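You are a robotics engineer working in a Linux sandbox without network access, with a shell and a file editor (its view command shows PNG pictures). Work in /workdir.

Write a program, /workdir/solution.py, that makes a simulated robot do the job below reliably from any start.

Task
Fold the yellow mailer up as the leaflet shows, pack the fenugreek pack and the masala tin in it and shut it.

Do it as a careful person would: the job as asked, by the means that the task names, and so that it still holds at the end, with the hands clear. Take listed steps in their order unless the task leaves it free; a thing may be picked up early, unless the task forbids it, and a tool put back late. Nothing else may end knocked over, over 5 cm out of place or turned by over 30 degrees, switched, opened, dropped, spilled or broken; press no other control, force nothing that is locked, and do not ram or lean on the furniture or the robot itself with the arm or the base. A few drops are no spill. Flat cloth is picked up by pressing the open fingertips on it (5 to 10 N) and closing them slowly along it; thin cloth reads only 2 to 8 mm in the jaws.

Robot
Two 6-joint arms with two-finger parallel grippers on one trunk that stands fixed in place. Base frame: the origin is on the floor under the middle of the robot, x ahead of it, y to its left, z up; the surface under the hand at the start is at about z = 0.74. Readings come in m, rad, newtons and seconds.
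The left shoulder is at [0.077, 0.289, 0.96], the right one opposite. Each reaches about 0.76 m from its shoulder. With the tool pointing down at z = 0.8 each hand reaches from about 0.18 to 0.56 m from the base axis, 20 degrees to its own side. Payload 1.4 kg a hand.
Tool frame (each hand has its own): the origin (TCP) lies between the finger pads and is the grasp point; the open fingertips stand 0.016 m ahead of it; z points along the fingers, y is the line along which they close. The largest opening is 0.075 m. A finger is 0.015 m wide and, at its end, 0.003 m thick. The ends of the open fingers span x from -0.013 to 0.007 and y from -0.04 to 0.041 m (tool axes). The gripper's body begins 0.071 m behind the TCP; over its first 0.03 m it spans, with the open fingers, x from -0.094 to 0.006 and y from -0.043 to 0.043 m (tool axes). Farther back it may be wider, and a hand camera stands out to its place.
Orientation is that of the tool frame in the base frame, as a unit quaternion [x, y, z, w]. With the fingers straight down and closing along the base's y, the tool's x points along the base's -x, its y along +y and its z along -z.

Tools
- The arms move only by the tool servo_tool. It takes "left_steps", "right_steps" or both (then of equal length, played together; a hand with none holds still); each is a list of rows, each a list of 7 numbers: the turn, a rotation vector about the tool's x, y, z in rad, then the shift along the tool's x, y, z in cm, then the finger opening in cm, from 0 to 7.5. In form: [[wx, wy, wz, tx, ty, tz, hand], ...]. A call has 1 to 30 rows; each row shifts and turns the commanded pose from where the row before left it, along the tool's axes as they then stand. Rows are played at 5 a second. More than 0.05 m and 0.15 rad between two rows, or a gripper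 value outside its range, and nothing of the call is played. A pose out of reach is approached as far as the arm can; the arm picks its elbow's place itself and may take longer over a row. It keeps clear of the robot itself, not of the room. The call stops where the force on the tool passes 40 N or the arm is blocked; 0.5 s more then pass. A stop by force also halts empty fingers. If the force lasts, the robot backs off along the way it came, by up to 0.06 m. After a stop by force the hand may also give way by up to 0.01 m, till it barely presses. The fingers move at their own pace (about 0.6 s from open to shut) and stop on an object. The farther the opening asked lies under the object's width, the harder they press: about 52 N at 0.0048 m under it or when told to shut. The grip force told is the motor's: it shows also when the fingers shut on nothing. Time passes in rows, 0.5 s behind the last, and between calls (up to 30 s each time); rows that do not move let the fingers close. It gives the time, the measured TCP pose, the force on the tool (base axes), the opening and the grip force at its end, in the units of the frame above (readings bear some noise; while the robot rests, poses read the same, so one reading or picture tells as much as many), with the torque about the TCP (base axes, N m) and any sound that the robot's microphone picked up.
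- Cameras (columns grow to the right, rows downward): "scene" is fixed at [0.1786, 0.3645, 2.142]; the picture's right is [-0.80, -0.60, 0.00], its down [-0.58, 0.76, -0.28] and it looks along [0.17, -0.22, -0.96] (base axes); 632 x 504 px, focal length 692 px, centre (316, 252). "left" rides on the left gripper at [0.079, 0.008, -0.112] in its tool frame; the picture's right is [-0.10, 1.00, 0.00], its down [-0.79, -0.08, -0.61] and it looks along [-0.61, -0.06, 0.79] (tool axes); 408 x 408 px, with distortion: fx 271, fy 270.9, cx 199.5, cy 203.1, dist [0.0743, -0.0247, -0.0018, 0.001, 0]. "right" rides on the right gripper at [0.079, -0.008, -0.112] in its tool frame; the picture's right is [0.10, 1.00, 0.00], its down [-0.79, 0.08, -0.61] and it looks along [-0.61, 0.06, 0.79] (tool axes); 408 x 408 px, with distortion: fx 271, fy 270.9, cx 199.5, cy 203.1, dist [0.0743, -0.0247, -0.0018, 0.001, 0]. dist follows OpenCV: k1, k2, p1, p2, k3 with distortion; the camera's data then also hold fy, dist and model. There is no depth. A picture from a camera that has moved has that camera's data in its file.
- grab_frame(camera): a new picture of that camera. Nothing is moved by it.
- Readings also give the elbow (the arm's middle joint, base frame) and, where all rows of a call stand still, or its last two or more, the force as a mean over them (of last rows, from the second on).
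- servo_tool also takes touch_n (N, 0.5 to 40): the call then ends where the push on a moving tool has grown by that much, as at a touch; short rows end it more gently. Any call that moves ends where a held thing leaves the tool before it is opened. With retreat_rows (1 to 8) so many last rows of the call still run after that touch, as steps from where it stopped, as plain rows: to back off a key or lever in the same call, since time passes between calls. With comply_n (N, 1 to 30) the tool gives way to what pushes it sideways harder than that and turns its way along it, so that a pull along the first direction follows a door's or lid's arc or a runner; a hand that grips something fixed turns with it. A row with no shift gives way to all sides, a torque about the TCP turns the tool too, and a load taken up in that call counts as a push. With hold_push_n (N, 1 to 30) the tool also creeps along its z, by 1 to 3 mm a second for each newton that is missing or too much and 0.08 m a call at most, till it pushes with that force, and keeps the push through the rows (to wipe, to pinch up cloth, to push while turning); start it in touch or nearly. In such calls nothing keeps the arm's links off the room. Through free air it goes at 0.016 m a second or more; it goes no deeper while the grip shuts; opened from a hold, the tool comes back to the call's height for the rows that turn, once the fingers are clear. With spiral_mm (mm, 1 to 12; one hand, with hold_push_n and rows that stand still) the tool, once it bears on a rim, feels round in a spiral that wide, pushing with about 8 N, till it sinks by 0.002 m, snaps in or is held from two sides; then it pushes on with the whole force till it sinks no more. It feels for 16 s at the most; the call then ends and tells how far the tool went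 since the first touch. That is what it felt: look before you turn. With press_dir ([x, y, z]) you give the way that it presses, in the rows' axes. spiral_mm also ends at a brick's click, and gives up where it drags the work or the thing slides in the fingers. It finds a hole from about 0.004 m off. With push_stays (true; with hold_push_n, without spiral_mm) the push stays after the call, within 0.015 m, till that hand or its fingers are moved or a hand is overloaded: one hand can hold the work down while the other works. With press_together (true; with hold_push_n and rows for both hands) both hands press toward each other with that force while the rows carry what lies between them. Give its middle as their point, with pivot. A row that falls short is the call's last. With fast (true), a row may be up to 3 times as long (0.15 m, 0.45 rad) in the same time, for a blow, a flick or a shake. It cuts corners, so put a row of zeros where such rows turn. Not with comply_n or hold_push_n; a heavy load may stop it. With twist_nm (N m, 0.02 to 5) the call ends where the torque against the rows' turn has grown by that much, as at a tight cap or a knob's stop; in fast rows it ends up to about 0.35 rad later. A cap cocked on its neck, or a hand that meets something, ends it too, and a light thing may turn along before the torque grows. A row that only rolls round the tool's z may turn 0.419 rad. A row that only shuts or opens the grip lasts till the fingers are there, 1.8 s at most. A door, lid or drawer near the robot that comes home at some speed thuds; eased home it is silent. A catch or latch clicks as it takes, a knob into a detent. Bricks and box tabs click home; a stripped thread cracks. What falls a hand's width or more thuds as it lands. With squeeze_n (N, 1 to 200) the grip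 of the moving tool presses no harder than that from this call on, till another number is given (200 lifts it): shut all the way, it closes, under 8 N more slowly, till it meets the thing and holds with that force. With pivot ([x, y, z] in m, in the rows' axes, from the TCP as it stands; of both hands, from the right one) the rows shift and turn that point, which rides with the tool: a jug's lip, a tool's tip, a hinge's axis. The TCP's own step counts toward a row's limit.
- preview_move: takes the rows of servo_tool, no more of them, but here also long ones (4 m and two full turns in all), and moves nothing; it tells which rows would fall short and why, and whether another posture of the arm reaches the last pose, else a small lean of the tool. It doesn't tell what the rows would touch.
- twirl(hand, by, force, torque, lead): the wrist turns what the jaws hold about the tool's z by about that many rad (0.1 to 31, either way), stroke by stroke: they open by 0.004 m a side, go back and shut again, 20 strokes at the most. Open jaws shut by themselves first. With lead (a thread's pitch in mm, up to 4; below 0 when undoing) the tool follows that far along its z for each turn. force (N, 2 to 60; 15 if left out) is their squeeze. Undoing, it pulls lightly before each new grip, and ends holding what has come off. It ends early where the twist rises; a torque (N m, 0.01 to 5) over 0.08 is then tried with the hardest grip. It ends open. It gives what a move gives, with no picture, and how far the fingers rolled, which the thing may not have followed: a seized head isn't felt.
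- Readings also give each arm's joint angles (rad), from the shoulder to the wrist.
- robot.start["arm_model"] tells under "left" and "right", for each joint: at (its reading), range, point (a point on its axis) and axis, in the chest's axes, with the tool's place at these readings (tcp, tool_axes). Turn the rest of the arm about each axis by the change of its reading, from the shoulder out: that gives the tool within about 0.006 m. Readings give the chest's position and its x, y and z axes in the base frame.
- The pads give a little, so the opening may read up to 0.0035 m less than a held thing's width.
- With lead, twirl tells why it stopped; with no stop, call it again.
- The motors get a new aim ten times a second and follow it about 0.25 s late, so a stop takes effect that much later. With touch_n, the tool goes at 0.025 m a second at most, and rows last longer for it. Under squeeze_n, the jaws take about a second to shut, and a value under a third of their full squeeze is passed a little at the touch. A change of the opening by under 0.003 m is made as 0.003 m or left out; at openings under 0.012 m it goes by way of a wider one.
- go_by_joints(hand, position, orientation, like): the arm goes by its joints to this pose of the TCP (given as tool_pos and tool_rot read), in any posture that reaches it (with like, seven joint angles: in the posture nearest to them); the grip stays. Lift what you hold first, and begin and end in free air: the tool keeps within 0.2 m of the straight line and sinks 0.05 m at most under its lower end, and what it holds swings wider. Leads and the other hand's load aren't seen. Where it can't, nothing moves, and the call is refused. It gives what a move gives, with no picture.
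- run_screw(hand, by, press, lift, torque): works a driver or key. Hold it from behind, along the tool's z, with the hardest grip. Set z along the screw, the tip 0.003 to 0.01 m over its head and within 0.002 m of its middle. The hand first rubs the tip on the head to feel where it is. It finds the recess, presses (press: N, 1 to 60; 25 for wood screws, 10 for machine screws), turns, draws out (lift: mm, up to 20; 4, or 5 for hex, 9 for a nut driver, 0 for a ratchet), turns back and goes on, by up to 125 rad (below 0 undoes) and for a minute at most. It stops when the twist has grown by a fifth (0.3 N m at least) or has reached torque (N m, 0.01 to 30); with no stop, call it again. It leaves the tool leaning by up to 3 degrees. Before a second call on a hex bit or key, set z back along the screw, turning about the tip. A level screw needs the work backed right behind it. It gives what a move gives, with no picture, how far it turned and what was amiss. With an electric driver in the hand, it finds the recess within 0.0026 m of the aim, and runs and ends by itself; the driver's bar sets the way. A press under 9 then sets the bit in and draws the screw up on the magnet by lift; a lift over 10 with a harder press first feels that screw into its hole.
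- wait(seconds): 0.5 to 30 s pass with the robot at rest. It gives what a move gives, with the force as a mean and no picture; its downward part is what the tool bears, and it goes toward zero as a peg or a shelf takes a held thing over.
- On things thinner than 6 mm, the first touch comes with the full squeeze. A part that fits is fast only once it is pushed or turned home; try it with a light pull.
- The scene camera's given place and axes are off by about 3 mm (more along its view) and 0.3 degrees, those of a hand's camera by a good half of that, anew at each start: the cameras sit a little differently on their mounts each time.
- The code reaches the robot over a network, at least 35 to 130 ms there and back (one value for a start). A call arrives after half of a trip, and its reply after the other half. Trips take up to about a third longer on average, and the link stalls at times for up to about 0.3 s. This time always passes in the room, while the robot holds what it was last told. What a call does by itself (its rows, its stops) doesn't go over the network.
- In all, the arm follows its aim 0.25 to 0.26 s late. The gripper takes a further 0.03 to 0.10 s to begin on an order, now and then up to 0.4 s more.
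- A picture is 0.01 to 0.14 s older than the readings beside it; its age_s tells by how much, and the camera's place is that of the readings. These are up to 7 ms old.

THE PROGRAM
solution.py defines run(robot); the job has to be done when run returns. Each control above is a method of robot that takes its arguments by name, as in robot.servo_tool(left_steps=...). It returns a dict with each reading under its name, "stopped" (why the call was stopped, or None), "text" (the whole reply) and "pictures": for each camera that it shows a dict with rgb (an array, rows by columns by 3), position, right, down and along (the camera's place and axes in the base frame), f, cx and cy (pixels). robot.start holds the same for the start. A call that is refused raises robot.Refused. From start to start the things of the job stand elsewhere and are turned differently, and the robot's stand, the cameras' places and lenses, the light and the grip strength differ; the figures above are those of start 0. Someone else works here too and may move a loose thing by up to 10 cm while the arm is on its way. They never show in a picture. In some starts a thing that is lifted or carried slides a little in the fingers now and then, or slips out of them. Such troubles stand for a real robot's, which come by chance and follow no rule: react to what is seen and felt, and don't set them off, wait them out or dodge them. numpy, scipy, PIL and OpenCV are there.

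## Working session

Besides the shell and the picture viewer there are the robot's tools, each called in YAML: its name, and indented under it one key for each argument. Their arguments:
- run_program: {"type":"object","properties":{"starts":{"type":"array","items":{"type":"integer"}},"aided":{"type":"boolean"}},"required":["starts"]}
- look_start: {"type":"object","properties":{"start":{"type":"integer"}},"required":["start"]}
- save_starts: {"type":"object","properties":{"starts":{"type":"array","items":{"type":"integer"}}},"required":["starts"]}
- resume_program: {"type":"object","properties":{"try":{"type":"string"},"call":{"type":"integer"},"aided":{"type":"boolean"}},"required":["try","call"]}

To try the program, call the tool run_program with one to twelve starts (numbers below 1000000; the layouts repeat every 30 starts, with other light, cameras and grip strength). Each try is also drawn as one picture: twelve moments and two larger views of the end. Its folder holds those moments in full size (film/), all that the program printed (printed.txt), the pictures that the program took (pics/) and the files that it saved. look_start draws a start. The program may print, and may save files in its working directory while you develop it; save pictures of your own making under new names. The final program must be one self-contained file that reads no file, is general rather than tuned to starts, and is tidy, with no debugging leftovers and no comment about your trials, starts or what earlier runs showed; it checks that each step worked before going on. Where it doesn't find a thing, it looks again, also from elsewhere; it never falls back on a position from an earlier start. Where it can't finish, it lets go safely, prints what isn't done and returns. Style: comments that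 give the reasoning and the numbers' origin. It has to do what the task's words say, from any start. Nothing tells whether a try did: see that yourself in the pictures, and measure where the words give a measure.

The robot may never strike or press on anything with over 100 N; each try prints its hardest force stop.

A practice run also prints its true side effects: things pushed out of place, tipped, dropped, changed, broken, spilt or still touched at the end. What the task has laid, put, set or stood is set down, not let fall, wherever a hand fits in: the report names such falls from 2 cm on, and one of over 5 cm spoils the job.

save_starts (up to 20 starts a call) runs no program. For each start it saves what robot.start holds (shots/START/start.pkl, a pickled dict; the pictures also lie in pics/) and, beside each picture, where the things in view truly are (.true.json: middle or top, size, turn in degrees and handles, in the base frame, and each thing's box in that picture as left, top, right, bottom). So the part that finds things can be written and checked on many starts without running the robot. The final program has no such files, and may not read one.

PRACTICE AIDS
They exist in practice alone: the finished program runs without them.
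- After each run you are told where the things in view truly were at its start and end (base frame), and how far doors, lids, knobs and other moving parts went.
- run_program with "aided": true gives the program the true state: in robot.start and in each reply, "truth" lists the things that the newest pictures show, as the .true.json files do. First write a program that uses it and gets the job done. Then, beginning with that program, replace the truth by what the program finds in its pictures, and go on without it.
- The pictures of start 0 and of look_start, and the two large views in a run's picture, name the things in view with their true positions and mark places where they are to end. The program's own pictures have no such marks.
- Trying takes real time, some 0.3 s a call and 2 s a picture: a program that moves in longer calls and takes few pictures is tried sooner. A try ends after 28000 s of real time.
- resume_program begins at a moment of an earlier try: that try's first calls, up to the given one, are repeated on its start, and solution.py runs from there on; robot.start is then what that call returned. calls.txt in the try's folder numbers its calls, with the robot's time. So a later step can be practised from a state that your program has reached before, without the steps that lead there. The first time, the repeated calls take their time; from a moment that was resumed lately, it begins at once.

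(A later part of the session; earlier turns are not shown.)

```bash
cd /workdir; sed -n 245,385p src/e_job.py
```

```text
        hold = holds and holds(path)
        hand, i, j = self.plan(work, hold)
        helper = self.hands[other(hand.side)]
        if hold:
            self.brace(helper, hold, j)
        self.travel(hand, self.box @ work.poses[i, 0], 44)
        self.look(hand)
        self.loose.add(name)
        self.pinch(hand, *work.poses[i, 1:3], -press * Z)
        parts = np.linspace(0, 1, 13)
        arc = [folded(between([entry] + path[1:], part))[INDEX[name]] @ work.details[i] for part in parts]
        self.move(hand, [(pose, 0, -press * Z) for pose in arc[1:]], step=14)
        self.wait(4)
        arc = [pose for pose, part in zip(arc, parts) if part >= back][::-1]
        self.move(hand, [(pose, 0, -press / 2 * Z) for pose in arc])
        self.let_go(hand, arc[-1], 10 * (name == FRONT))
        self.expect({name: sprung(path[-1][name])})
        self.angles['floor'] *= self.angle(BACK) < 28
        if hold:
            self.unbrace(helper)
        self.review()

    def shove(self, hand, work, i, path, spring, force=0):
        """Push the card along a path and follow it back as far as it springs.  The force, which the arm would not
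        give by itself, grows from a fourth on the way to the whole at the end."""
        self.travel(hand, self.box @ work.poses[i, 0], 0)
        self.look(hand)
        self.move(hand, [work.poses[i, 1]], step=15, hold=0)
        name = max(NAMES, key=lambda name: abs(path[-1][name] - path[0][name]))
        span = abs(path[-1][name] - path[0][name])
        self.loose |= {name, work.details[i][0][0]}
        parts = np.linspace(0, 1, int(span / 8) + 2)
        arc = [pushing(path, *work.details[i], part) for part in parts]
        normals = [folded(between(path, part))[INDEX[work.details[i][0][0]], :3, 2] for part in parts]
        self.move(hand, [(pose, 0, force * min(part, 0.25) * normal) for pose, part, normal in zip(arc, parts, normals)], step=14)
        self.move(hand, [(arc[-1], 0, force * part * unit(normals[-1] - 0.3 * Z)) for part in np.minimum(np.arange(0.25, 2, 0.1), 1)])
        back = [pose for pose, part in zip(arc, parts) if (1 - part) * span < spring + 15][::-1]
        self.move(hand, back + [back[-1] @ shift(-45 * Z)], hold=0)

    def push(self, changes, spots, holds, touching=(), spring=65, sways=((0, 0),), leans=LEANS, force=0):
        path = [{**self.angles, **({'floor': 0} if holds else {}), **change} for change in [{}] + changes]
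        work, hold = push_ways(path, spots, touching, sways, leans), holds and holds([self.angles] + path if self.angle('floor') else path)
        hand, i, j = self.plan(work, hold)
        holder = self.hands[other(hand.side)]
        if hold:
            self.brace(holder, hold, j)
        self.shove(hand, work, i, path, spring, force)
        name, to = next(iter(changes[-1].items()))
        self.expect({name: to if name == 'floor' else max(sprung(to), self.angles[name])})
        if hold:
            self.unbrace(holder)
        self.review()

    def ear(self, side, wall, inward):
        s, name, up = SIGN[side], f'{side} {wall.split()[0]} ear', self.angles[wall]
        start = self.angles.get(name, 0)
        changes = [{name: start + (142 - start) * part, wall: up + give} for part, give in ((.25, 4), (.5, 1), (.75, -4), (1, -8))]
        if wall == FRONT:
            spots, sways = [(name, (s * (143 - inward), -84), (s * (138 - inward), -84))], [(0, 0), (-25 * s, 0)]
        else:
            spots, sways = [(name, (s * (145 - inward), 98), (s * (142 - inward), 98))], [(-30 * s, -25), (-50 * s, -20)]
        self.push(changes, spots, pins(FLOOR_SPOTS + [(-s * 125, v, 0.5) for v in (-20, 10)]), (), 60, sways)

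    def beside(self, hand, ways):
        """The best way for a hand while the other one stays where it is."""
        for _, i, q in ways.ranked(hand, self.box, self.ground, 0.08):
            if arms_gap(hand.side, q, self.hands[other(hand.side)].q).min() > 15:
                return i
        raise Trouble('no way past the other arm')

    def raise_side(self, side):
        """The box is lifted by its front wall, so that a fingertip gets under the flat side wall and can push it up."""
        work = roll_ways(Roll.RAISE, side, {**self.angles, FRONT: 81})
        hold = grip_ways([self.angles] + [stage[0] for stage in work.stages[2:]], 81)
        hand, i, j = self.plan(work, hold)
        holder, roll = self.hands[other(hand.side)], work.details[i]
        self.brace(holder, hold, j)
        self.angles[FRONT] = 81
        self.travel(hand, self.box @ work.poses[i, 0], 0)
        self.look(hand)
        self.loose.update(roll.names[:2])
        grip = inverse(self.box) @ holder.placed(holder.goal)[0]
        if roll.flat:
            self.move(holder, [shift(34 * Z) @ grip], step=8, hold=0)
            self.move(hand, [work.poses[i, 0] @ shift(35 * Z)], step=15, hold=1)
            self.settle(hand)
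            self.move(hand, [work.poses[i, 1]], step=10)
            self.move(holder, [grip, (grip, None, -10 * Z)], step=6, hold=0)
        self.move(hand, [roll.at(step)[:2] for step in np.linspace(0, 3, 13)], step=14)
        self.wait(2)
        back = [roll.at(step)[0] for step in np.linspace(3, 1, 5)]
        self.move(hand, back + [back[-1] @ shift(-45 * Z)], hold=0)
        self.expect({roll.names[0]: sprung(92)})
        self.unbrace(holder)
        self.review()

    def nudge(self, hand, change, *choices):
        """A light push on the lid while the other hand holds the box; choices: lists of spots, the better first."""
        path = [dict(self.angles), {**self.angles, **change}]
        for spots in choices:
            with suppress(Trouble):
                ways = push_ways(path, spots, (BACK, 'lid'), leans=SIDEWAYS + LEANS[::2])
                i = self.beside(hand, ways)
                break
        else:
            raise Trouble('no way to nudge the lid')
        note('nudge', ways.details[i][0], self.tell(ways.poses[i, 1]))
        self.shove(hand, ways, i, path, 20)

    def roll(self, side):
        wing, second = side + ' wing', self.locked(other(side))
        lid = {BACK: 88, 'lid': 4, wing: 2} if second else {BACK: 88, 'lid': max(self.angle('lid'), 9), wing: self.angle(wing) + 4}
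        work = roll_ways(Roll.OVER, side, {**self.angles, FRONT: 87, **lid})
        hold = grip_ways([self.angles] + [stage[0] for stage in work.stages[2:]])
        hand, i, j = self.plan(work, hold)
        holder, roll = self.hands[other(hand.side)], work.details[i]
        self.brace(holder, hold, j)
        self.angles[FRONT] = 87
        if second:
            self.nudge(hand, {'lid': -8, wing: -18}, [(wing, (SIGN[side] * 134, v)) for v in (195, 210)])
            self.expect({'lid': 2, wing: 0})
        elif self.angle(BACK) < 80:
            self.nudge(hand, {BACK: 94}, LID_SPOTS[2:], LID_SPOTS)
            self.expect({BACK: 84})
        self.travel(hand, self.box @ work.poses[i, 0], 0)
        self.look(hand)
        self.loose.update(roll.names)
        self.move(hand, [roll.at(step)[:2] for step in np.arange(0, 2.1, 0.2)], step=12, hold=0, squeeze_n=200)
        clicks = self.clicks
        self.insist(hand, roll, 2, 8, 20, squeeze_n=35)
        with suppress(Slip):
            self.move(hand, [roll.at(step)[:2] for step in (8.25, 8.5, 8.75)] + [(roll.at(9)[0], 0)], hold=8, squeeze_n=28)
        end = roll.at(10)[0]
        for squeeze, press in ((20, 0), (12, 12), (30, 22)):
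            if self.clicks == clicks:
                with suppress(Slip):
                    self.move(hand, [(end, 0, -press * Z)], hold=5, swing=0.04, squeeze_n=squeeze)
        self.move(hand, [(end, hand.width + 20)] * 4 + [end @ shift(-75 * Z)], hold=0, squeeze_n=200)
        self.expect(dict.fromkeys(roll.names, 90))
        top = upright(roll.heading, 0, roll.ahead, (SIGN[side] * 97.5, -10, 66))
        self.move(hand, [(shift(25 * Z) @ top, 0)] * 3 + [shift(15 * Z) @ top])
```

```bash
cd /workdir; cat src/b_ways.py
```

```text
# ---------------------------------------------------------------- ways of using a hand on the box
class Trouble(Exception):
    """A step went wrong in a way that looking again and retrying may mend."""


class Slip(Trouble):
    """The robot has felt something leave the jaws."""


class Ways:
    """Alternatives for one hand.  Each is a few key poses in the floor's frame, one for each stage; a stage is
    (angles of the creases, jaw opening, panels that the fingers may touch)."""

    def __init__(self, options, stages, press=0):
        self.stages, self.press, self.barred = stages, press, {}
        poses = np.array([o[0] for o in options]).reshape(max(len(options), 1), -1, 4, 4)
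        room = np.min(moved(poses, CORNERS)[..., 2], axis=(1, 2), initial=99) - 6
        clouds = [cloud(stage[0]) for stage in stages]
        for i, (points, (_, opening, touching)) in enumerate(zip(clouds, stages) if options else ()):
            live = np.flatnonzero(room > 1)
            raised = points[:, 2] > 2
            free = ~np.isin(DOT_PANEL[raised], [INDEX[name] for name in touching])
            for part in np.array_split(live, len(live) // 100 + 1):
                local = moved(inverse(poses[part, i % poses.shape[1]]), points[raised]).astype(np.float32)
                gap = np.minimum(body_gap(local).min(-1, initial=99) - 3,
                                 finger_gap(local[:, free], opening).min(-1, initial=99))
                room[part] = np.minimum(room[part], gap - HALF)
        keep = np.flatnonzero(room[:len(options)] > 1)
        if not len(keep):
            raise Trouble('the card leaves no room for the hand')
        self.poses, self.room = poses[keep], room[keep]
        self.merit = np.minimum(self.room, 12) / 12 - np.array([options[i][1] for i in keep])
        self.details = [options[i][2] for i in keep]
        self.trees = [cKDTree(points) for points in (clouds if poses.shape[1] > 1 else [np.vstack(clouds)])]

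    def reach(self, hand, box, spare, some=slice(None)):
        """Scores and joint angles of the ways with the box there, and which of them this arm can follow."""
        poses = box @ self.poses[some]
        q, margin = hand.roughly(poses)
        margin = np.minimum(margin, 0.08 + (trunk_gap(poses) - 5 - self.press * 0.7) / 120).min(-1, initial=9)
        score = self.merit[some] + np.minimum(margin, 0.35) / 0.35
        if self.press:
            score -= np.maximum(softness(hand.side, q[:, 0]) * 16 - 8, 0) / 10
        if self.barred:
            margin = margin - 9 * self.barred[hand.side][some]
        return score, q, np.flatnonzero((margin > spare) & (abs(np.diff(q, axis=1)).max((1, 2), initial=0) < 1.7))

    def unhindered(self, box, ground, some):
        return ground.above(moved(box @ self.poses[some], HULL)).min((1, 2), initial=99) > 3

    def hope(self, hand, box, ground):
        """A quick guess at the best score, from a sample of the ways."""
        some = np.argsort(-self.merit)[::len(self.merit) // 100 + 1]
        score, _, good = self.reach(hand, box, 0.13, some)
        return score[good[self.unhindered(box, ground, some[good])]].max(initial=-9)

    def ranked(self, hand, box, ground, spare, most=100):
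        """(score, index, joints) of the ways that this arm can follow with its links clear of the card, best first."""
        side = hand.side
        score, q, good = self.reach(hand, box, spare)
        if self.press:
            tips = moved(box @ self.poses[good, 0], TIP + np.outer((-1, 1), Y) * self.stages[0][1] / 2)
            good = good[tips[..., 0].min(-1) > ground.edge + 12]
        good = good[np.argsort(-score[good])[:most]]
        aimed = forward(side, q[good] - levers(side, q[good], TIP)[..., 2] * self.press / STIFFNESS)[0]
        good = good[self.unhindered(box, ground, good) & (trunk_gap(aimed).min(-1) > 12)]
        links = moved(inverse(box), bones(forward(side, q[good])[1])[..., 8:, :])
        gap = np.min([tree.query(links[:, i], distance_upper_bound=LINK + 20)[0].min(-1)
                      for i, tree in enumerate(self.trees)], 0) - LINK
        score[good] -= 0.9 * (np.maximum(20 - gap, 0) / 20) ** 2
        return [(score[i], i, q[i]) for i in sorted(good[gap > 0], key=lambda i: -score[i])]


def pointing(along, across, tip):
    """Tool pose with the fingers along one direction, closing along another, the fingertip at a point."""
    return frame(np.array([np.cross(across, along), across, along]).T, tip) @ shift(-TIP)


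def upright(heading, aside, ahead, tip=(0, 0, 0)):
    """Fingers down with the camera toward heading, then the wrist leaned toward +v (ahead) and +u (aside)."""
    lean = spin(Y, np.radians(aside)) @ spin(X, np.radians(-ahead))
    return pointing(lean @ -Z, lean @ (sin(heading), -cos(heading), 0), tip)


LEANS = [(a, b) for a in (-45, -30, -15, 0, 15, 30, 45) for b in (-40, -25, -10, 5, 20) if np.hypot(a, b) < 53]


def blend(a, b, part):
    return {name: a.get(name, 0) * (1 - part) + b.get(name, 0) * part for name in {*a, *b}}


def between(path, part):
    """The creases' angles some part of the way along a list of states."""
    i = min(int(part * (len(path) - 1)), len(path) - 2)
    return blend(path[i], path[i + 1], part * (len(path) - 1) - i)


class Bite:
    """Jaws from above across an ear of the back wall, to tilt it about the wall's crease.  The inner finger goes
    into the cut between ear and side wall."""
    MIDDLE, SPAN = 31.4, 55.8

    def __init__(self, along, camera, lean):
        self.along, self.camera, self.lean = along, X * camera, lean

    def pose(self, tilt, height=1):
        up, out = Z * cos(tilt) - Y * sin(tilt), Y * cos(tilt) + Z * sin(tilt)
        along = -up * cos(self.lean) - self.camera * sin(self.lean)
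        across = np.cross(along, self.camera * cos(self.lean) - up * sin(self.lean))
        return pointing(along, across, (self.along, 61.5, height) + out * self.MIDDLE)


def bite_ways(angles, tilt):
    touching = ('back wall', 'lid', 'left back ear', 'right back ear', 'left wing', 'right wing')
    bites = [Bite(along, camera, lean) for along in (-118, 118) for camera in (1, -1) for lean in (12, 18, 25, 33)]
    options = [([bite.pose(angle) for angle in (0, tilt / 2, tilt)], abs(bite.lean - 16) / 80, bite) for bite in bites]
    return Ways(options, [(angles, 75, touching)] + [({**angles, 'back wall': angle}, Bite.SPAN, touching) for angle in (tilt / 2, tilt)], 20)


def grasps(name, depth):
    """Tool poses on the flat blank that pinch a panel about depth deep, across any stretch of its free edge."""
    for angle in range(0, 360, 15):
        along = np.array([cos(angle), sin(angle), 0])
        for point, normal in zip(*rim(OUTLINE[name], 16)):
            tip = point + along * depth
            before = point - np.outer((3, 12, 25), along)
            if normal @ along < -0.7 and outside(name, tip) < -12 and abs(tip[0]) < 68 and \
                    all((outside(other, before) > 1).all() for other in NAMES):
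                for across in (Z, -Z):
                    yield pointing(along, across, tip), 0.5 * (1 + normal @ along)


def pinch_ways(name, path, entry=None, leave=3, depth=22):
    """Pinch a panel and carry it through a list of states.  With entry, the open jaws come in as they would for that
    state, and shutting them bends the panel there from the first state."""
    i = INDEX[name]
    start = entry or path[0]
    parts = np.linspace(0, 1, 5)
    states = [between([start] + path[1:], part) for part in parts]
    frames = np.array([folded(state)[i] for state in states])
    first = folded(path[0])[i]
    options = []
    for grasp, cost in grasps(name, depth):
        near = frames[0] @ grasp
        near[:3, 3] += moved(first @ grasp, TIP - 10 * Z) - moved(near, TIP - 10 * Z)
        poses = [near @ shift(-(depth + 18) * Z), near, *(frames @ grasp)]
        options.append((poses, cost, grasp))
    return Ways(options, [(path[0], 44, ())] * 2 + [(state, 3, [name]) for state in states[:-1]] + [(states[-1], leave, [name])])


def pins(spots, opening=0):
    return lambda path: hold_ways(path, spots, opening)


def hold_ways(path, spots, opening=0):
    """One hand presses the blank on the table, at one of these (u, v, cost).  About one fingertip the blank can pivot;
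    open jaws, which may lean only about the line of their tips, hold it twice as well."""
    if opening:
        poses = [(upright(heading, 0, 0) @ turn(Y, lean, TIP), abs(lean) / 150) for heading in range(0, 360, 15) for lean in range(-48, 49, 8)]
    else:
        poses = [(upright(heading, *lean), np.hypot(*lean) / 150) for heading in range(0, 360, 30) for lean in LEANS]
    options = [([shift((u, v, HALF)) @ pose], cost + more, None) for u, v, cost in spots for pose, more in poses
               if abs(v) + abs(pose[1, 1]) * opening / 2 < 52 or not opening]
    touching = ['floor'] + [side + part for side in SIDES for part in WALL_PARTS]
    return Ways(options, [(between(path, part), opening, touching) for part in np.linspace(1, 0, 11)], 16)


def grip_ways(path, upright_at=87):
    """One hand holds the box by its front wall, which it keeps upright."""
    first, *rest = [{**state, 'front wall': upright_at} for state in path]
    return pinch_ways('front wall', [path[0], *rest], first, leave=30)


FINGER_EDGES = np.array([(x, y, z) for z in np.arange(16, -40, -2.)
                         for x in (np.interp(z, FINGER[:, 0], FINGER[:, 1]), FINGER_BACK)
                         for y in (0, np.interp(z, FINGER[:, 0], FINGER[:, 2]))])
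SHUT_EDGES = np.vstack([FINGER_EDGES, FINGER_EDGES * (1, -1, 1)])


def behind(name, panel, spot, hand, edges=SHUT_EDGES, face=1):
    """The hand, turned as given, with its fingertip at a spot of a panel and then drawn back till it only just
    touches the panel's underside (face -1: its upper side)."""
    pose = shift(moved(panel, flat(spot))) @ hand
    local = moved(inverse(panel) @ pose, edges)
    depth = np.where(outside(name, local) < 0, face * local[..., 2], 0).max(-1) + HALF
    return shift(-face * depth[..., None] * panel[:3, 2]) @ pose


def facing(path):
    """1 where a path folds the card further, -1 where it opens it or tips it on its back."""
    name = max(path[-1], key=lambda name: abs(path[-1][name] - path[0].get(name, 0)))
    return -1 if name == 'floor' or path[-1][name] < path[0].get(name, 0) else 1


def pushing(path, spot, hand, sway, part):
    """Pose some part of the way through a push; the hand sways by (aside, ahead) degrees over the whole of it."""
    name, first, later = spot[0], np.array(spot[1]), np.array(spot[-1])
    hand = turn(Y, sway[0] * part) @ turn(X, -sway[1] * part) @ hand
    return behind(name, folded(between(path, part))[INDEX[name]], first + (later - first) * min(4 * part, 1), hand, face=facing(path))


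def push_ways(path, spots, touching=(), sways=((0, 0),), leans=LEANS):
    """Shut fingers push the card through a list of states.  spots: a panel and the (u, v) where they bear at first,
    and later."""
    parts = np.linspace(0, 1, 7)
    states = [between(path, part) for part in parts]
    hands = np.array([upright(heading, *lean) for heading in range(0, 360, 30) for lean in leans])
    options = []
    for spot in spots:
        panels = np.array([folded(state)[INDEX[spot[0]]] for state in states]) @ frame(np.diag([1, facing(path), facing(path)]))
        for sway in sways:
            poses = np.stack([pushing(path, spot, hands, sway, part) for part in parts], 1)
            # Fingers that have to move along their own length towards the wrist would only slide off the edge.
            slip = -(poses[..., :3, 2] * panels[:, :3, 2]).sum(-1).min(1)
            # Where the shaft bears on the panel's edge instead of the tip on its face, the push has other levers.
            aloof = -moved(inverse(panels) @ poses, TIP)[:, :3, 2].min(1)
            cost = (1 + poses[..., 2, 2].mean(1)) / 2 + np.maximum(slip - 0.3, 0) + np.maximum(aloof - 8, 0) / 12
            clear = shift(-10 * panels[0, :3, 2]) @ poses[:, :1]
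            poses = np.concatenate([clear @ shift(-45 * Z), clear, poses], 1)
            good = (slip < 0.9) & (moved(poses, TIP)[..., 2].min(1) > 2)
            options += [(poses[i], cost[i] + np.hypot(*sway) / 300, (spot, hands[i], sway)) for i in np.flatnonzero(good)]
    names = {spot[0] for spot in spots}
    return Ways(options, [(path[0], 0, ()), (path[0], 0, names)] + [(state, 0, (*names, *touching)) for state in states])


class Roll:
    """The inner fingertip takes a side wall from the table up, over the top and down inside the box.  Pushed at its
    far end, the card gives at one crease after the other, from the floor outward, each time where the lever is
    longest.  On the way the jaws open, so that the outer finger backs the wall, and at the end they squeeze it."""
    # Outer wall, wall top and inner wall (degrees); the fingertip's distance from the inner wall's crease; the hand's
    # lean; the outer finger's distance from the upright wall; the shift toward the front that keeps the hand off the
    # lid's wing.
    RAISE = [(8, 0, 0, 52, 48, 0, 0), (35, 3, 3, 48, 48, 0, 0), (65, 3, 3, 47, 48, 0, 0), (92, 5, 5, 46, 42, 0, 0)]
    OVER = [(40, 0, 0, 36, 44, 0, 20), (65, 3, 3, 36, 44, 0, 20), (91, 6, 5, 35, 40, 10, 20), (91, 22, 12, 33, 36, 22, 20),
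            (91, 55, 14, 27, 28, 20, 20), (90, 75, 15, 22, 21, 14, 20), (90, 90, 16, 19, 16, 9, 20),
            (90, 90, 40, 28, 2, 3, 14), (90, 90, 66, 44, -13, 0, 4), (90, 76, 104, 44, -13, 0, 0), (90, 90, 90, 44, -2, 0, 0)]

    def __init__(self, keys, side, angles, along, heading, ahead):
        self.side, self.angles, self.heading, self.ahead = side, angles, heading, ahead
        self.names = [side + part for part in WALL_PARTS]
        now = [angles.get(name, 0) for name in self.names]
        self.flat = now[0] < 12
        self.keys = np.array(keys, float)
        if keys is self.OVER and now[1] + now[2] > 50:
            # A wall that has been rolled and has sprung back is taken between the open jaws from the start.
            astride = [(0, 0, 0, 18, 30, 63 * cos(now[0]) + 20, 20), (91, 0, 0, 22, 22, 5, 20), keys[7]]
            self.keys[:8] = np.array([np.interp(range(8), (0, 3, 7), column) for column in np.transpose(astride)]).T
            self.keys[:4, 0] = np.linspace(now[0], 91, 4)
        self.keys[:, -1] = along - self.keys[:, -1]
        if self.flat:
            self.keys[0, -1] = -28
        else:
            # Creases that were bent before keep what they have, and the fingertip starts a little behind the card.
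            self.keys[:, :3] = np.maximum(self.keys[:, :3], np.minimum(now, 90))
            self.keys[0, 0] = now[0] - 5

    def at(self, step):
        """Pose, opening, the inner wall's axes and state at a key, or between two."""
        *angles, reach, lean, spare, along = (np.interp(step, range(len(self.keys)), column) for column in self.keys.T)
        state, name, sign = {**self.angles, **dict(zip(self.names, angles))}, self.names[2], SIGN[self.side]
        panel, spot = folded(state)[INDEX[name]], (sign * (173 + reach), along)
        hand = upright(self.heading, sign * lean, self.ahead)
        tip = moved(panel, (*spot, -HALF))
        across = 104.7 + spare - sign * tip[0]
        opening = np.clip(across / cos(lean) if lean > 0 else across * cos(lean) - (64.6 - tip[2]) * sin(lean), 0, 72)
        inner = np.array([1, -np.sign(hand[0, 1] * sign), 1])
        gap = Y * inner * opening / 2
        edges = FINGER_EDGES * inner + gap if opening else SHUT_EDGES
        return behind(name, panel, spot, hand @ shift(-gap), edges), opening, panel[:3, :3], state


def roll_ways(keys, side, angles):
    options, touching = [], [side + part for part in (*WALL_PARTS, ' front ear', ' back ear')]
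    for along in (-24, -16, -8, 0, 12, 24):
        for heading in (-90,) if keys is Roll.OVER else range(0, 360, 30):
            for ahead in (-38, -31, -24, -15, -5, 5):
                roll = Roll(keys, side, angles, along, heading, ahead)
                stops = [roll.at(i) for i in range(len(keys))]
                outset = shift((22 * SIGN[side], 0, 0) * np.array(roll.flat)) @ stops[0][0] @ shift(-35 * Z)
                options.append(([outset] + [stop[0] for stop in stops], abs(along) / 80 + abs(ahead) / 150, roll))
    return Ways(options, [(angles, stops[0][1], touching)] + [(state, opening, touching) for _, opening, _, state in stops])


class Astride:
    """Open jaws astride the ridge between lid and flap.  Keys: the angles of lid and flap; the rear fingertip's
    distance from the ridge and its gap to the lid; the same for the front fingertip and the flap."""

    def __init__(self, keys, angles, along, heading, aside):
        self.keys, self.angles, self.along, self.hand = np.array(keys, float), angles, along, upright(heading, aside, 0)

    def at(self, step):
        """Pose, opening, the flap's axes and state at a key, or between two."""
        lid, flap, back, off_lid, down, off_flap = (np.interp(step, range(len(self.keys)), column) for column in self.keys.T)
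        state = {**self.angles, 'lid': lid, 'flap': flap}
        panels = folded(state)[[INDEX['lid'], INDEX['flap']]]
        rear, front = carried(panels, [0, 1], np.array([(self.along, 243 - back, -HALF - off_lid), (self.along, 243 + down, -HALF - off_flap)]))
        across = rear - front
        pose = shift((rear + front) / 2) @ frame(spin(X, np.arctan2(across[2], across[1]))) @ self.hand
        return pose, np.linalg.norm(across), panels[1, :3, :3], state


def astride_ways(keys, angles):
    options = []
    for along in (-30, 0, 30):
        for heading in (0, 180):
            for aside in (-30, -20, -10, 0, 10, 20, 30):
                way = Astride(keys, angles, along, heading, aside)
                stops = [way.at(i) for i in range(len(keys))]
                options.append(([stops[0][0] @ shift(-25 * Z)] + [stop[0] for stop in stops], abs(along) / 80 + abs(aside) / 50, way))
    return Ways(options, [(angles, stops[0][1], ())] + [(state, opening, ('lid', 'flap', 'front wall')) for _, opening, _, state in stops])


def side_grip(size, lean, roll, flip):
    """Tool pose in an item's frame, whose origin is the middle of its underside: jaws across its width, with the
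    lower fingertip 3 mm above the underside."""
    return upright(180 * flip, lean, roll, (0, 0, 3 + abs(sin(roll)) * size[1] / 2))


GRIPS = [(lean, flip) for lean in (-36, -24, -12, 0, 12, 24, 36) for flip in (0, 1)]


def place_ways(angles, size, rest):
    """Lower an item into the box on to this height, its length along the box's."""
    options = []
    for lean, flip in GRIPS:
        for v in (-8, 0):
            for yaw in (-8, 0, 8, 172, 180, 188):
                pose = shift((0, v, rest)) @ turn(Z, yaw) @ side_grip(size, lean, 0, flip)
                poses = [shift((82 - rest) * part * Z) @ pose for part in (1, 0.5, 0)]
                options.append((poses, abs(lean) / 90 + abs(sin(yaw)), GRIPS.index((lean, flip))))
    return Ways(options, [(angles, size[1] + 8, ())] * 3)


CORE = np.array([(-44, 0, -130), (-44, 0, -80), (-22, 0, -30), (0, 0, 0), (30, 0, -120), (85, 0, -120.)])
GIRTH = np.r_[[52] * 15, [41] * 3, 48, 57, 47, 22, 22, 22]
APART = GIRTH[:, None] + GIRTH
APART[-len(CORE):, -len(CORE):] = -99
SKIN = np.vstack([BULK, finger_points(0), finger_points(60)])


def arms_gap(side, q, other_q):
    """Room between two arms, for all their postures.  The girths include the margin that the robot keeps."""
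    pose, points = forward(side, q)
    other_pose, other_points = forward(other(side), other_q)
    mine = np.concatenate([bones(points), moved(pose, CORE)], -2)
    links = np.linalg.norm(mine[..., None, :] - np.vstack([bones(other_points), moved(other_pose, CORE)]), axis=-1) - APART
    local = moved(inverse(pose), moved(other_pose, SKIN))
    return np.minimum(links.min((-1, -2)), np.minimum(body_gap(local), finger_gap(local, 0)).min(-1) - 10)


def other(side):
    return LEFT if side == RIGHT else RIGHT


def choose(hands, box, ground, work, hold=None, spare=0.08):
    """Best (score, side, way of working, way of holding) with the box there, or None."""
    best = None
    for side in SIDES:
        workers = work.ranked(hands[side], box, ground, spare)
        holders = hold.ranked(hands[other(side)], box, ground, spare) if hold and workers else []
        for score, i, q in workers[:8]:
            j = None
            if hold:
                if not holders:
                    break
                held = np.array([h[2][-1] for h in holders[:100]])
                gaps = np.min([arms_gap(other(side), held, at) for at in q], 0)
                total = np.array([h[0] for h in holders[:100]]) + np.minimum(gaps, 40) / 40 - 99 * (gaps < 13)
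                score, j = score + total.max() - 3, holders[total.argmax()][1]
            if score > -50 and (best is None or score > best[0]):
                best = (score, side, i, j)
    return best
```

```bash
cd /workdir; cat src/c_motion.py
```

```text
# ---------------------------------------------------------------- moving the arms
FRICTION = np.array([7, 21, 16, 12, 15, 14]) / 1000
SWEEP = np.array([350, 350, 300, 200, 170, 90])
NO_FORCE = np.zeros(3)


def joint_distance(a, b):
    return np.linalg.norm((a - b) * SWEEP, axis=-1)


class Hand:
    """One arm.  goal: the joint angles it should rest at; aim: those it is told, which lie beyond the goal by the
    joints' friction and by the give that makes the wanted force."""

    def __init__(self, side, reading):
        self.side, self.opening = side, reading[side + '_gripper_width'] * 1000
        self.fault, self.doubt = np.zeros(9), np.diag(np.square([1.2, 1.2, 1.2, 2.5, 2.5, 2.5, 6, 6, 1.5]))
        self.twist, self.offset = np.eye(3), np.zeros(3)
        self.seat, self.seats, self.load, self.sighted = np.zeros(3), [], np.zeros((0, 3)), False
        self.read(reading)
        self.restart()

    def read(self, reading):
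        self.q = joints_of(self.side, reading)
        self.width = reading[self.side + '_gripper_width'] * 1000
        self.force = np.array(reading[self.side + '_ft_force'])
        self.read_pose = frame(Rotation.from_quat(reading[self.side + '_tool_rot']).as_matrix(),
                               np.array(reading[self.side + '_tool_pos']) * 1000)

    def restart(self):
        self.aim, self.goal, self.give = self.q, self.q, np.zeros(6)

    def placed(self, q):
        """Where the tool and the links truly are at these readings."""
        pose, points = forward(self.side, q + np.radians(self.fault[:6]))
        return frame(self.twist @ pose[..., :3, :3], pose[..., :3, 3] + self.fault[6:] + self.offset), points + self.fault[6:]

    def pose(self):
        return self.placed(self.q)[0]

    def roughly(self, pose):
        q = backward(self.side, shift(-self.fault[6:]) @ pose)[0] - np.radians(self.fault[:6])
        return q, np.minimum(q - LOW, HIGH - q).min(-1)

    def joints_for(self, pose):
        return self.roughly(frame(self.twist.T @ pose[:3, :3], pose[:3, 3] - self.offset))

    def effects(self):
        """How the tool turns (degrees) and shifts (mm) with each fault."""
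        axes, anchors = hinges(self.side, self.q)
        return np.block([[axes.T, np.zeros((3, 3))], [np.radians(np.cross(axes, self.pose()[:3, 3] - anchors)).T, np.eye(3)]])

    def spread(self):
        return self.effects() @ self.doubt @ self.effects().T + np.diag(np.square([0.5] * 3 + [2] * 3))

    def learn(self, error, left):
        """A picture has shown the tool off by this error, but for the covariance left.  What the faults can explain
        of it holds everywhere; the rest holds around here."""
        pose, spread, self.sighted = self.pose(), self.spread(), True
        gain = self.doubt @ self.effects().T @ np.linalg.inv(spread)
        self.fault = self.fault + gain @ error
        self.doubt = self.doubt - gain @ (spread - left) @ gain.T + np.diag(np.square([0.04] * 6 + [0.2] * 3))
        now = self.pose()
        self.twist = from_rotvec(np.radians(error[:3])) @ pose[:3, :3] @ now[:3, :3].T @ self.twist
        self.offset = self.offset + pose[:3, 3] + error[3:] - now[:3, 3]

    def track(self, stops, point, step, swing):
        """(joints, opening, give) row by row; the tool's point goes straight from stop to stop."""
        pose, opening, give, out = self.placed(self.goal)[0], self.opening, self.give, []
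        for target, wanted, force in stops:
            wanted = opening if wanted is None else wanted
            a, b = moved(pose, point), moved(target, point)
            rotvec = to_rotvec(pose[:3, :3].T @ target[:3, :3])
            low = moved(target, finger_points(wanted))[:, 2].min() < TABLE + 15
            count = int(np.ceil(max(np.linalg.norm(b - a) / step, np.linalg.norm(rotvec) / swing,
                                    low * (a - b)[2] / 8, 1)))
            for part in np.arange(1, count + 1) / count:
                q, margin = self.joints_for(frame(pose[:3, :3] @ from_rotvec(rotvec * part), a + (b - a) * part)
                                            @ shift(-np.asarray(point)))
                if margin < -0.02:
                    raise Trouble(f'the {self.side} arm does not reach there')
                share = min(1, 14 / (softness(self.side, q) * np.linalg.norm(force) + 1e-6))
                out.append((q, opening + (wanted - opening) * part,
                            give * (1 - part) + levers(self.side, q, point) @ force * share / STIFFNESS * part))
            pose, opening, give = target, wanted, out[-1][2]
        return out

    def rows(self, track):
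        """A joint that moves is led by its friction; the lead builds up within the first few mrad."""
        rows = []
        for q, opening, give in track:
            lead = self.aim - self.goal - self.give
            lead = np.clip(lead + 8 * (q + give - self.goal - self.give),
                           np.minimum(lead, -FRICTION), np.maximum(lead, FRICTION))
            self.goal, self.give, self.opening = q, give, opening
            rows += self.rows_to(q + give + lead)
        return rows

    def rows_to(self, aim):
        aim = np.clip(aim, LOW + 0.004, HIGH - 0.004)
        start, end = forward(self.side, self.aim)[0], forward(self.side, aim)[0]
        rotvec, way = to_rotvec(start[:3, :3].T @ end[:3, :3]), end[:3, 3] - start[:3, 3]
        count = int(np.ceil(max(np.linalg.norm(way) / 49, np.linalg.norm(rotvec) / 0.148, 1)))
        self.aim = aim
        return [[*map(float, rotvec / count), *map(float, way @ start[:3, :3] @ from_rotvec(rotvec * i / count) / count / 10),
                 float(np.clip(self.opening / 10, 0, 7.5))] for i in range(count)]


class Rig:
    """Both arms, and what is known of the things around them."""

    def __init__(self, robot):
        self.robot = robot
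        self.hands = {side: Hand(side, robot.start) for side in SIDES}
        self.box, self.angles, self.loose = np.eye(4), dict.fromkeys(NAMES, 0), set()
        self.ground, self.eye, self.holds, self.clicks = None, None, {}, 0
        self.random = np.random.default_rng(0)

    def heard(self, reply):
        self.clicks += reply['text'].count('click')
        for hand in self.hands.values():
            hand.read(reply)

    def play(self, hand, rows, hold=2, **options):
        rows = rows + [[0.] * 6 + [float(np.clip(hand.opening / 10, 0, 7.5))]] * hold
        for i in range(0, len(rows), 30):
            try:
                reply = self.robot.servo_tool(**{hand.side + '_steps': rows[i:i + 30]}, **options)
            except self.robot.Refused as refusal:
                self.start_afresh(hand)
                hand.restart()
                raise Trouble(f'the {hand.side} arm refused: {refusal}') from refusal
            self.heard(reply)
            if reply['stopped'] or 'out of reach' in reply['text']:
                if reply['stopped']:
                    self.resume(self.hands[other(hand.side)])
                else:
                    self.start_afresh(hand)
                hand.restart()
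                why = reply['stopped'] or 'out of reach'
                raise (Slip if 'left the tool' in why else Trouble)(f'the {hand.side} arm was stopped: {why}')

    def resume(self, hand):
        """A stop makes the robot drop its aim for the resting arm too."""
        aim, hand.aim = hand.aim, hand.q
        if hand.side in self.holds:
            self.heard(self.robot.servo_tool(**{hand.side + '_steps': hand.rows_to(aim)}))
        else:
            hand.restart()

    def start_afresh(self, hand):
        """After a row has fallen short, only a move to a given pose tells where the arm is being sent."""
        try:
            self.heard(self.robot.go_by_joints(
                hand=hand.side, position=list(hand.read_pose[:3, 3] / 1000 + 0.004 * Z),
                orientation=list(Rotation.from_matrix(hand.read_pose[:3, :3]).as_quat())))
        except self.robot.Refused:
            pass

    def move(self, hand, stops, point=TIP, step=30, swing=0.09, hold=2, **options):
        """stops: poses in the floor's frame, or (pose, opening), or (pose, opening, force in the floor's axes)."""
        stops = [(*stop, NO_FORCE)[:3] if isinstance(stop, tuple) else (stop, None, NO_FORCE) for stop in stops]
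        stops = [(self.box @ pose, opening, self.box[:3, :3] @ force) for pose, opening, force in stops]
        self.play(hand, hand.rows(hand.track(stops, point, step, swing)), hold, **options)

    def wait(self, seconds):
        for part in np.diff(np.linspace(0, seconds, int(np.ceil(seconds / 30)) + 1)):
            self.heard(self.robot.wait(seconds=float(part)))

    def at(self, hand):
        return inverse(self.box) @ hand.pose()

    def settle(self, hand, within=1.5, point=TIP):
        """Take up what the joints lack of their goal; one that has to turn back first crosses its friction."""
        way = np.sign(hand.aim - hand.goal - hand.give)
        for _ in range(4):
            lack = hand.goal - hand.q
            if np.linalg.norm(lack @ levers(hand.side, hand.q, point)) * 1000 < within:
                return
            lack *= abs(lack) > 0.0012
            back = (lack != 0) & (np.sign(lack) != way)
            way = np.where(lack != 0, np.sign(lack), way)
            self.play(hand, hand.rows_to(hand.aim + lack + back * way * FRICTION * 1.1), 1)

    def shortfall(self, hand):
        """The further force (floor's axes) that it would take to bring the fingertips to their goal."""
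        arms = levers(hand.side, hand.q, TIP)
        return np.linalg.solve(arms.T @ (arms / STIFFNESS[:, None]), (hand.goal - hand.q) @ arms) @ self.box[:3, :3]

    def insist(self, hand, way, first, last, most, **options):
        """Follow a way from one of its keys to another, half a key at a time, each time adding most of the force that
        was lacking.  That force turns with the card that is pushed."""
        push = NO_FORCE
        for step in np.arange(first, last, 0.5):
            stops = [way.at(step + more) for more in (0.125, 0.25, 0.375, 0.5)]
            with suppress(Slip):
                self.move(hand, [(pose, opening, axes @ push) for pose, opening, axes, _ in stops], step=12, hold=0, **options)
            push = push + 0.6 * self.shortfall(hand) @ stops[-1][2]
            push *= most / max(np.linalg.norm(push), most)

    def rocks(self):
        """With the back wall only a little bent, the blank may rock onto its lid or its floor whenever it is let go."""
        return bool(self.loose) and 8 < self.angles['back wall'] < 45

    def withdraw(self, hand, pose, way):
        """As far from a pose along a way (floor's axes) as the arm goes."""
        ends = shift(np.outer(np.linspace(0, 1, 9), way)) @ pose
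        free = (hand.roughly(self.box @ ends)[1] > 0.03) & (trunk_gap(self.box @ ends) > 3)
        self.move(hand, [ends[max(np.argmin(np.r_[True, free[1:], False]) - 1, 0)]], hold=0)

    def room(self, hand, q, things, openings):
        """Clearance (mm) of an arm in these postures from things (a tree of points), table, trunk and the other arm."""
        pose, points = hand.placed(q)
        local = moved(inverse(pose), things.data).astype(np.float32)
        hull = moved(pose, np.vstack([CORNERS, finger_points(openings.max()), hand.load]))
        lowest = np.minimum(hull[..., 2] - TABLE, self.ground.above(hull)).min(-1)
        links, load = things.query(bones(points)[:, 6:])[0].min(-1), things.query(moved(pose, hand.load))[0].min(-1, initial=99)
        return np.minimum.reduce([np.minimum(body_gap(local), finger_gap(local, openings[:, None])).min(-1), lowest, load - 5,
                                  links - LINK, trunk_gap(pose) + 5, np.minimum(q - LOW, HIGH - q).min(-1) * 300,
                                  arms_gap(hand.side, q, self.hands[other(hand.side)].q)])

    def route(self, hand, end, opening):
        """Straight legs in joint space to a posture.  Trees of legs grow from both ends till they meet, first toward
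        postures that back off from the ends, then at random.  The room asked for grows from what there is at the
        ends to 20 mm, or to less where no such way turns up."""
        tilts = (0, self.angles['back wall']) if self.rocks() else (self.angles['floor'],)
        things = moved(self.box, np.vstack([cloud({**self.angles, 'floor': tilt}) for tilt in tilts]))
        things = cKDTree(np.vstack([things[things[:, 2] > TABLE + 4], (0, 0, 0)]))
        ends = np.array([hand.goal, end])
        least = np.r_[[self.room(hand, q[None], things, np.array([width]))[0] for q, width in zip(ends, (hand.opening, opening))]]

        def advance(a, b, wanted):
            """The free postures on the leg from a to b, and whether they are all of it."""
            q = np.linspace(a, b, int(joint_distance(a, b) / 20) + 2)[1:]
            far = joint_distance(q[:, None], ends)
            asked = np.minimum(wanted, (np.minimum(least * wanted / 28, least - 4) + wanted / 200 * far).min(-1))
            widths = np.interp(far[:, 0] / (far.sum(1) + 1e-6), (0.3, 0.7), (hand.opening, opening))
            for first in range(0, len(q), 8):
                some = slice(first, first + 8)
                tight = self.room(hand, q[some], things, widths[some]) < asked[some]
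                if tight.any():
                    return list(q[:max(first + tight.argmax() - 1, 0)]), False
            return list(q), True

        def grow(tree, target, wanted):
            way = min(tree, key=lambda way: joint_distance(way[-1], target))
            more, there = advance(way[-1], target, wanted)
            tree += [way + more] * bool(more)
            return way + more, there

        def shortened(way, wanted):
            legs, at = [], 0
            while at < len(way) - 1:
                at = next((i for i in range(len(way) - 1, at + 1, -2) if advance(way[at], way[i], wanted)[1]), at + 1)
                legs.append(way[at])
            return legs

        poses, trees = forward(hand.side, ends)[0], [[[q]] for q in ends]
        vias = backward(hand.side, np.concatenate([poses] + [backed for far in (50, 110) for backed in
                                                             (poses @ shift(-far * Z), shift(far * Z) @ poses)]))[0]
        for i in range(1200):
            wanted, side = (20, 12, 7, 7)[i // 300], i % 2
            via = vias[i] if i < len(vias) else ends[0] + (end - ends[0]) * self.random.random() + self.random.normal(0, 60 + i % 300, 6) / SWEEP
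            way = grow(trees[side], via, wanted)[0]
            rest, there = grow(trees[1 - side], way[-1], wanted)
            if there:
                return shortened((way + rest[-2::-1])[::1 - 2 * side], wanted)
        raise Trouble(f'no free way for the {hand.side} arm')

    def travel(self, hand, pose, opening, pace=1.0, squeeze=200, tries=2):
        """Through free air to a pose in the base frame; the jaws change midway."""
        hand.twist, hand.offset = np.eye(3), np.zeros(3)
        end, margin = hand.joints_for(pose)
        if margin < 0:
            raise Trouble(f'the {hand.side} arm does not reach there')
        track, start = [], hand.goal
        for via in self.route(hand, end, opening):
            poses = forward(hand.side, np.linspace(start, via, 9))[0]
            count = max(np.linalg.norm(np.diff(poses[:, :3, 3], axis=0), axis=1).sum() / 42,
                        np.linalg.norm(np.diff(poses[:, :3, :3], axis=0), axis=(1, 2)).sum() / 0.18) / pace
            track += [*np.linspace(start, via, int(count) + 2)[1:], via]
            start = via
        widths = np.interp(np.linspace(0, 1, len(track)), (0.3, 0.7), (hand.opening, opening))
        try:
            self.play(hand, hand.rows([(q, w, np.zeros(6)) for q, w in zip(track, widths)]), 1, squeeze_n=squeeze)
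        except Trouble as trouble:
            if not tries or 'out of reach' not in str(trouble):
                raise
            self.travel(hand, pose, opening, pace / 2, squeeze, tries - 1)
        if tries and joint_distance(hand.q, hand.goal) > 30:
            note('desync', joint_distance(hand.q, hand.goal))
            hand.restart()
            self.travel(hand, pose, opening, pace, squeeze, tries - 1)
```

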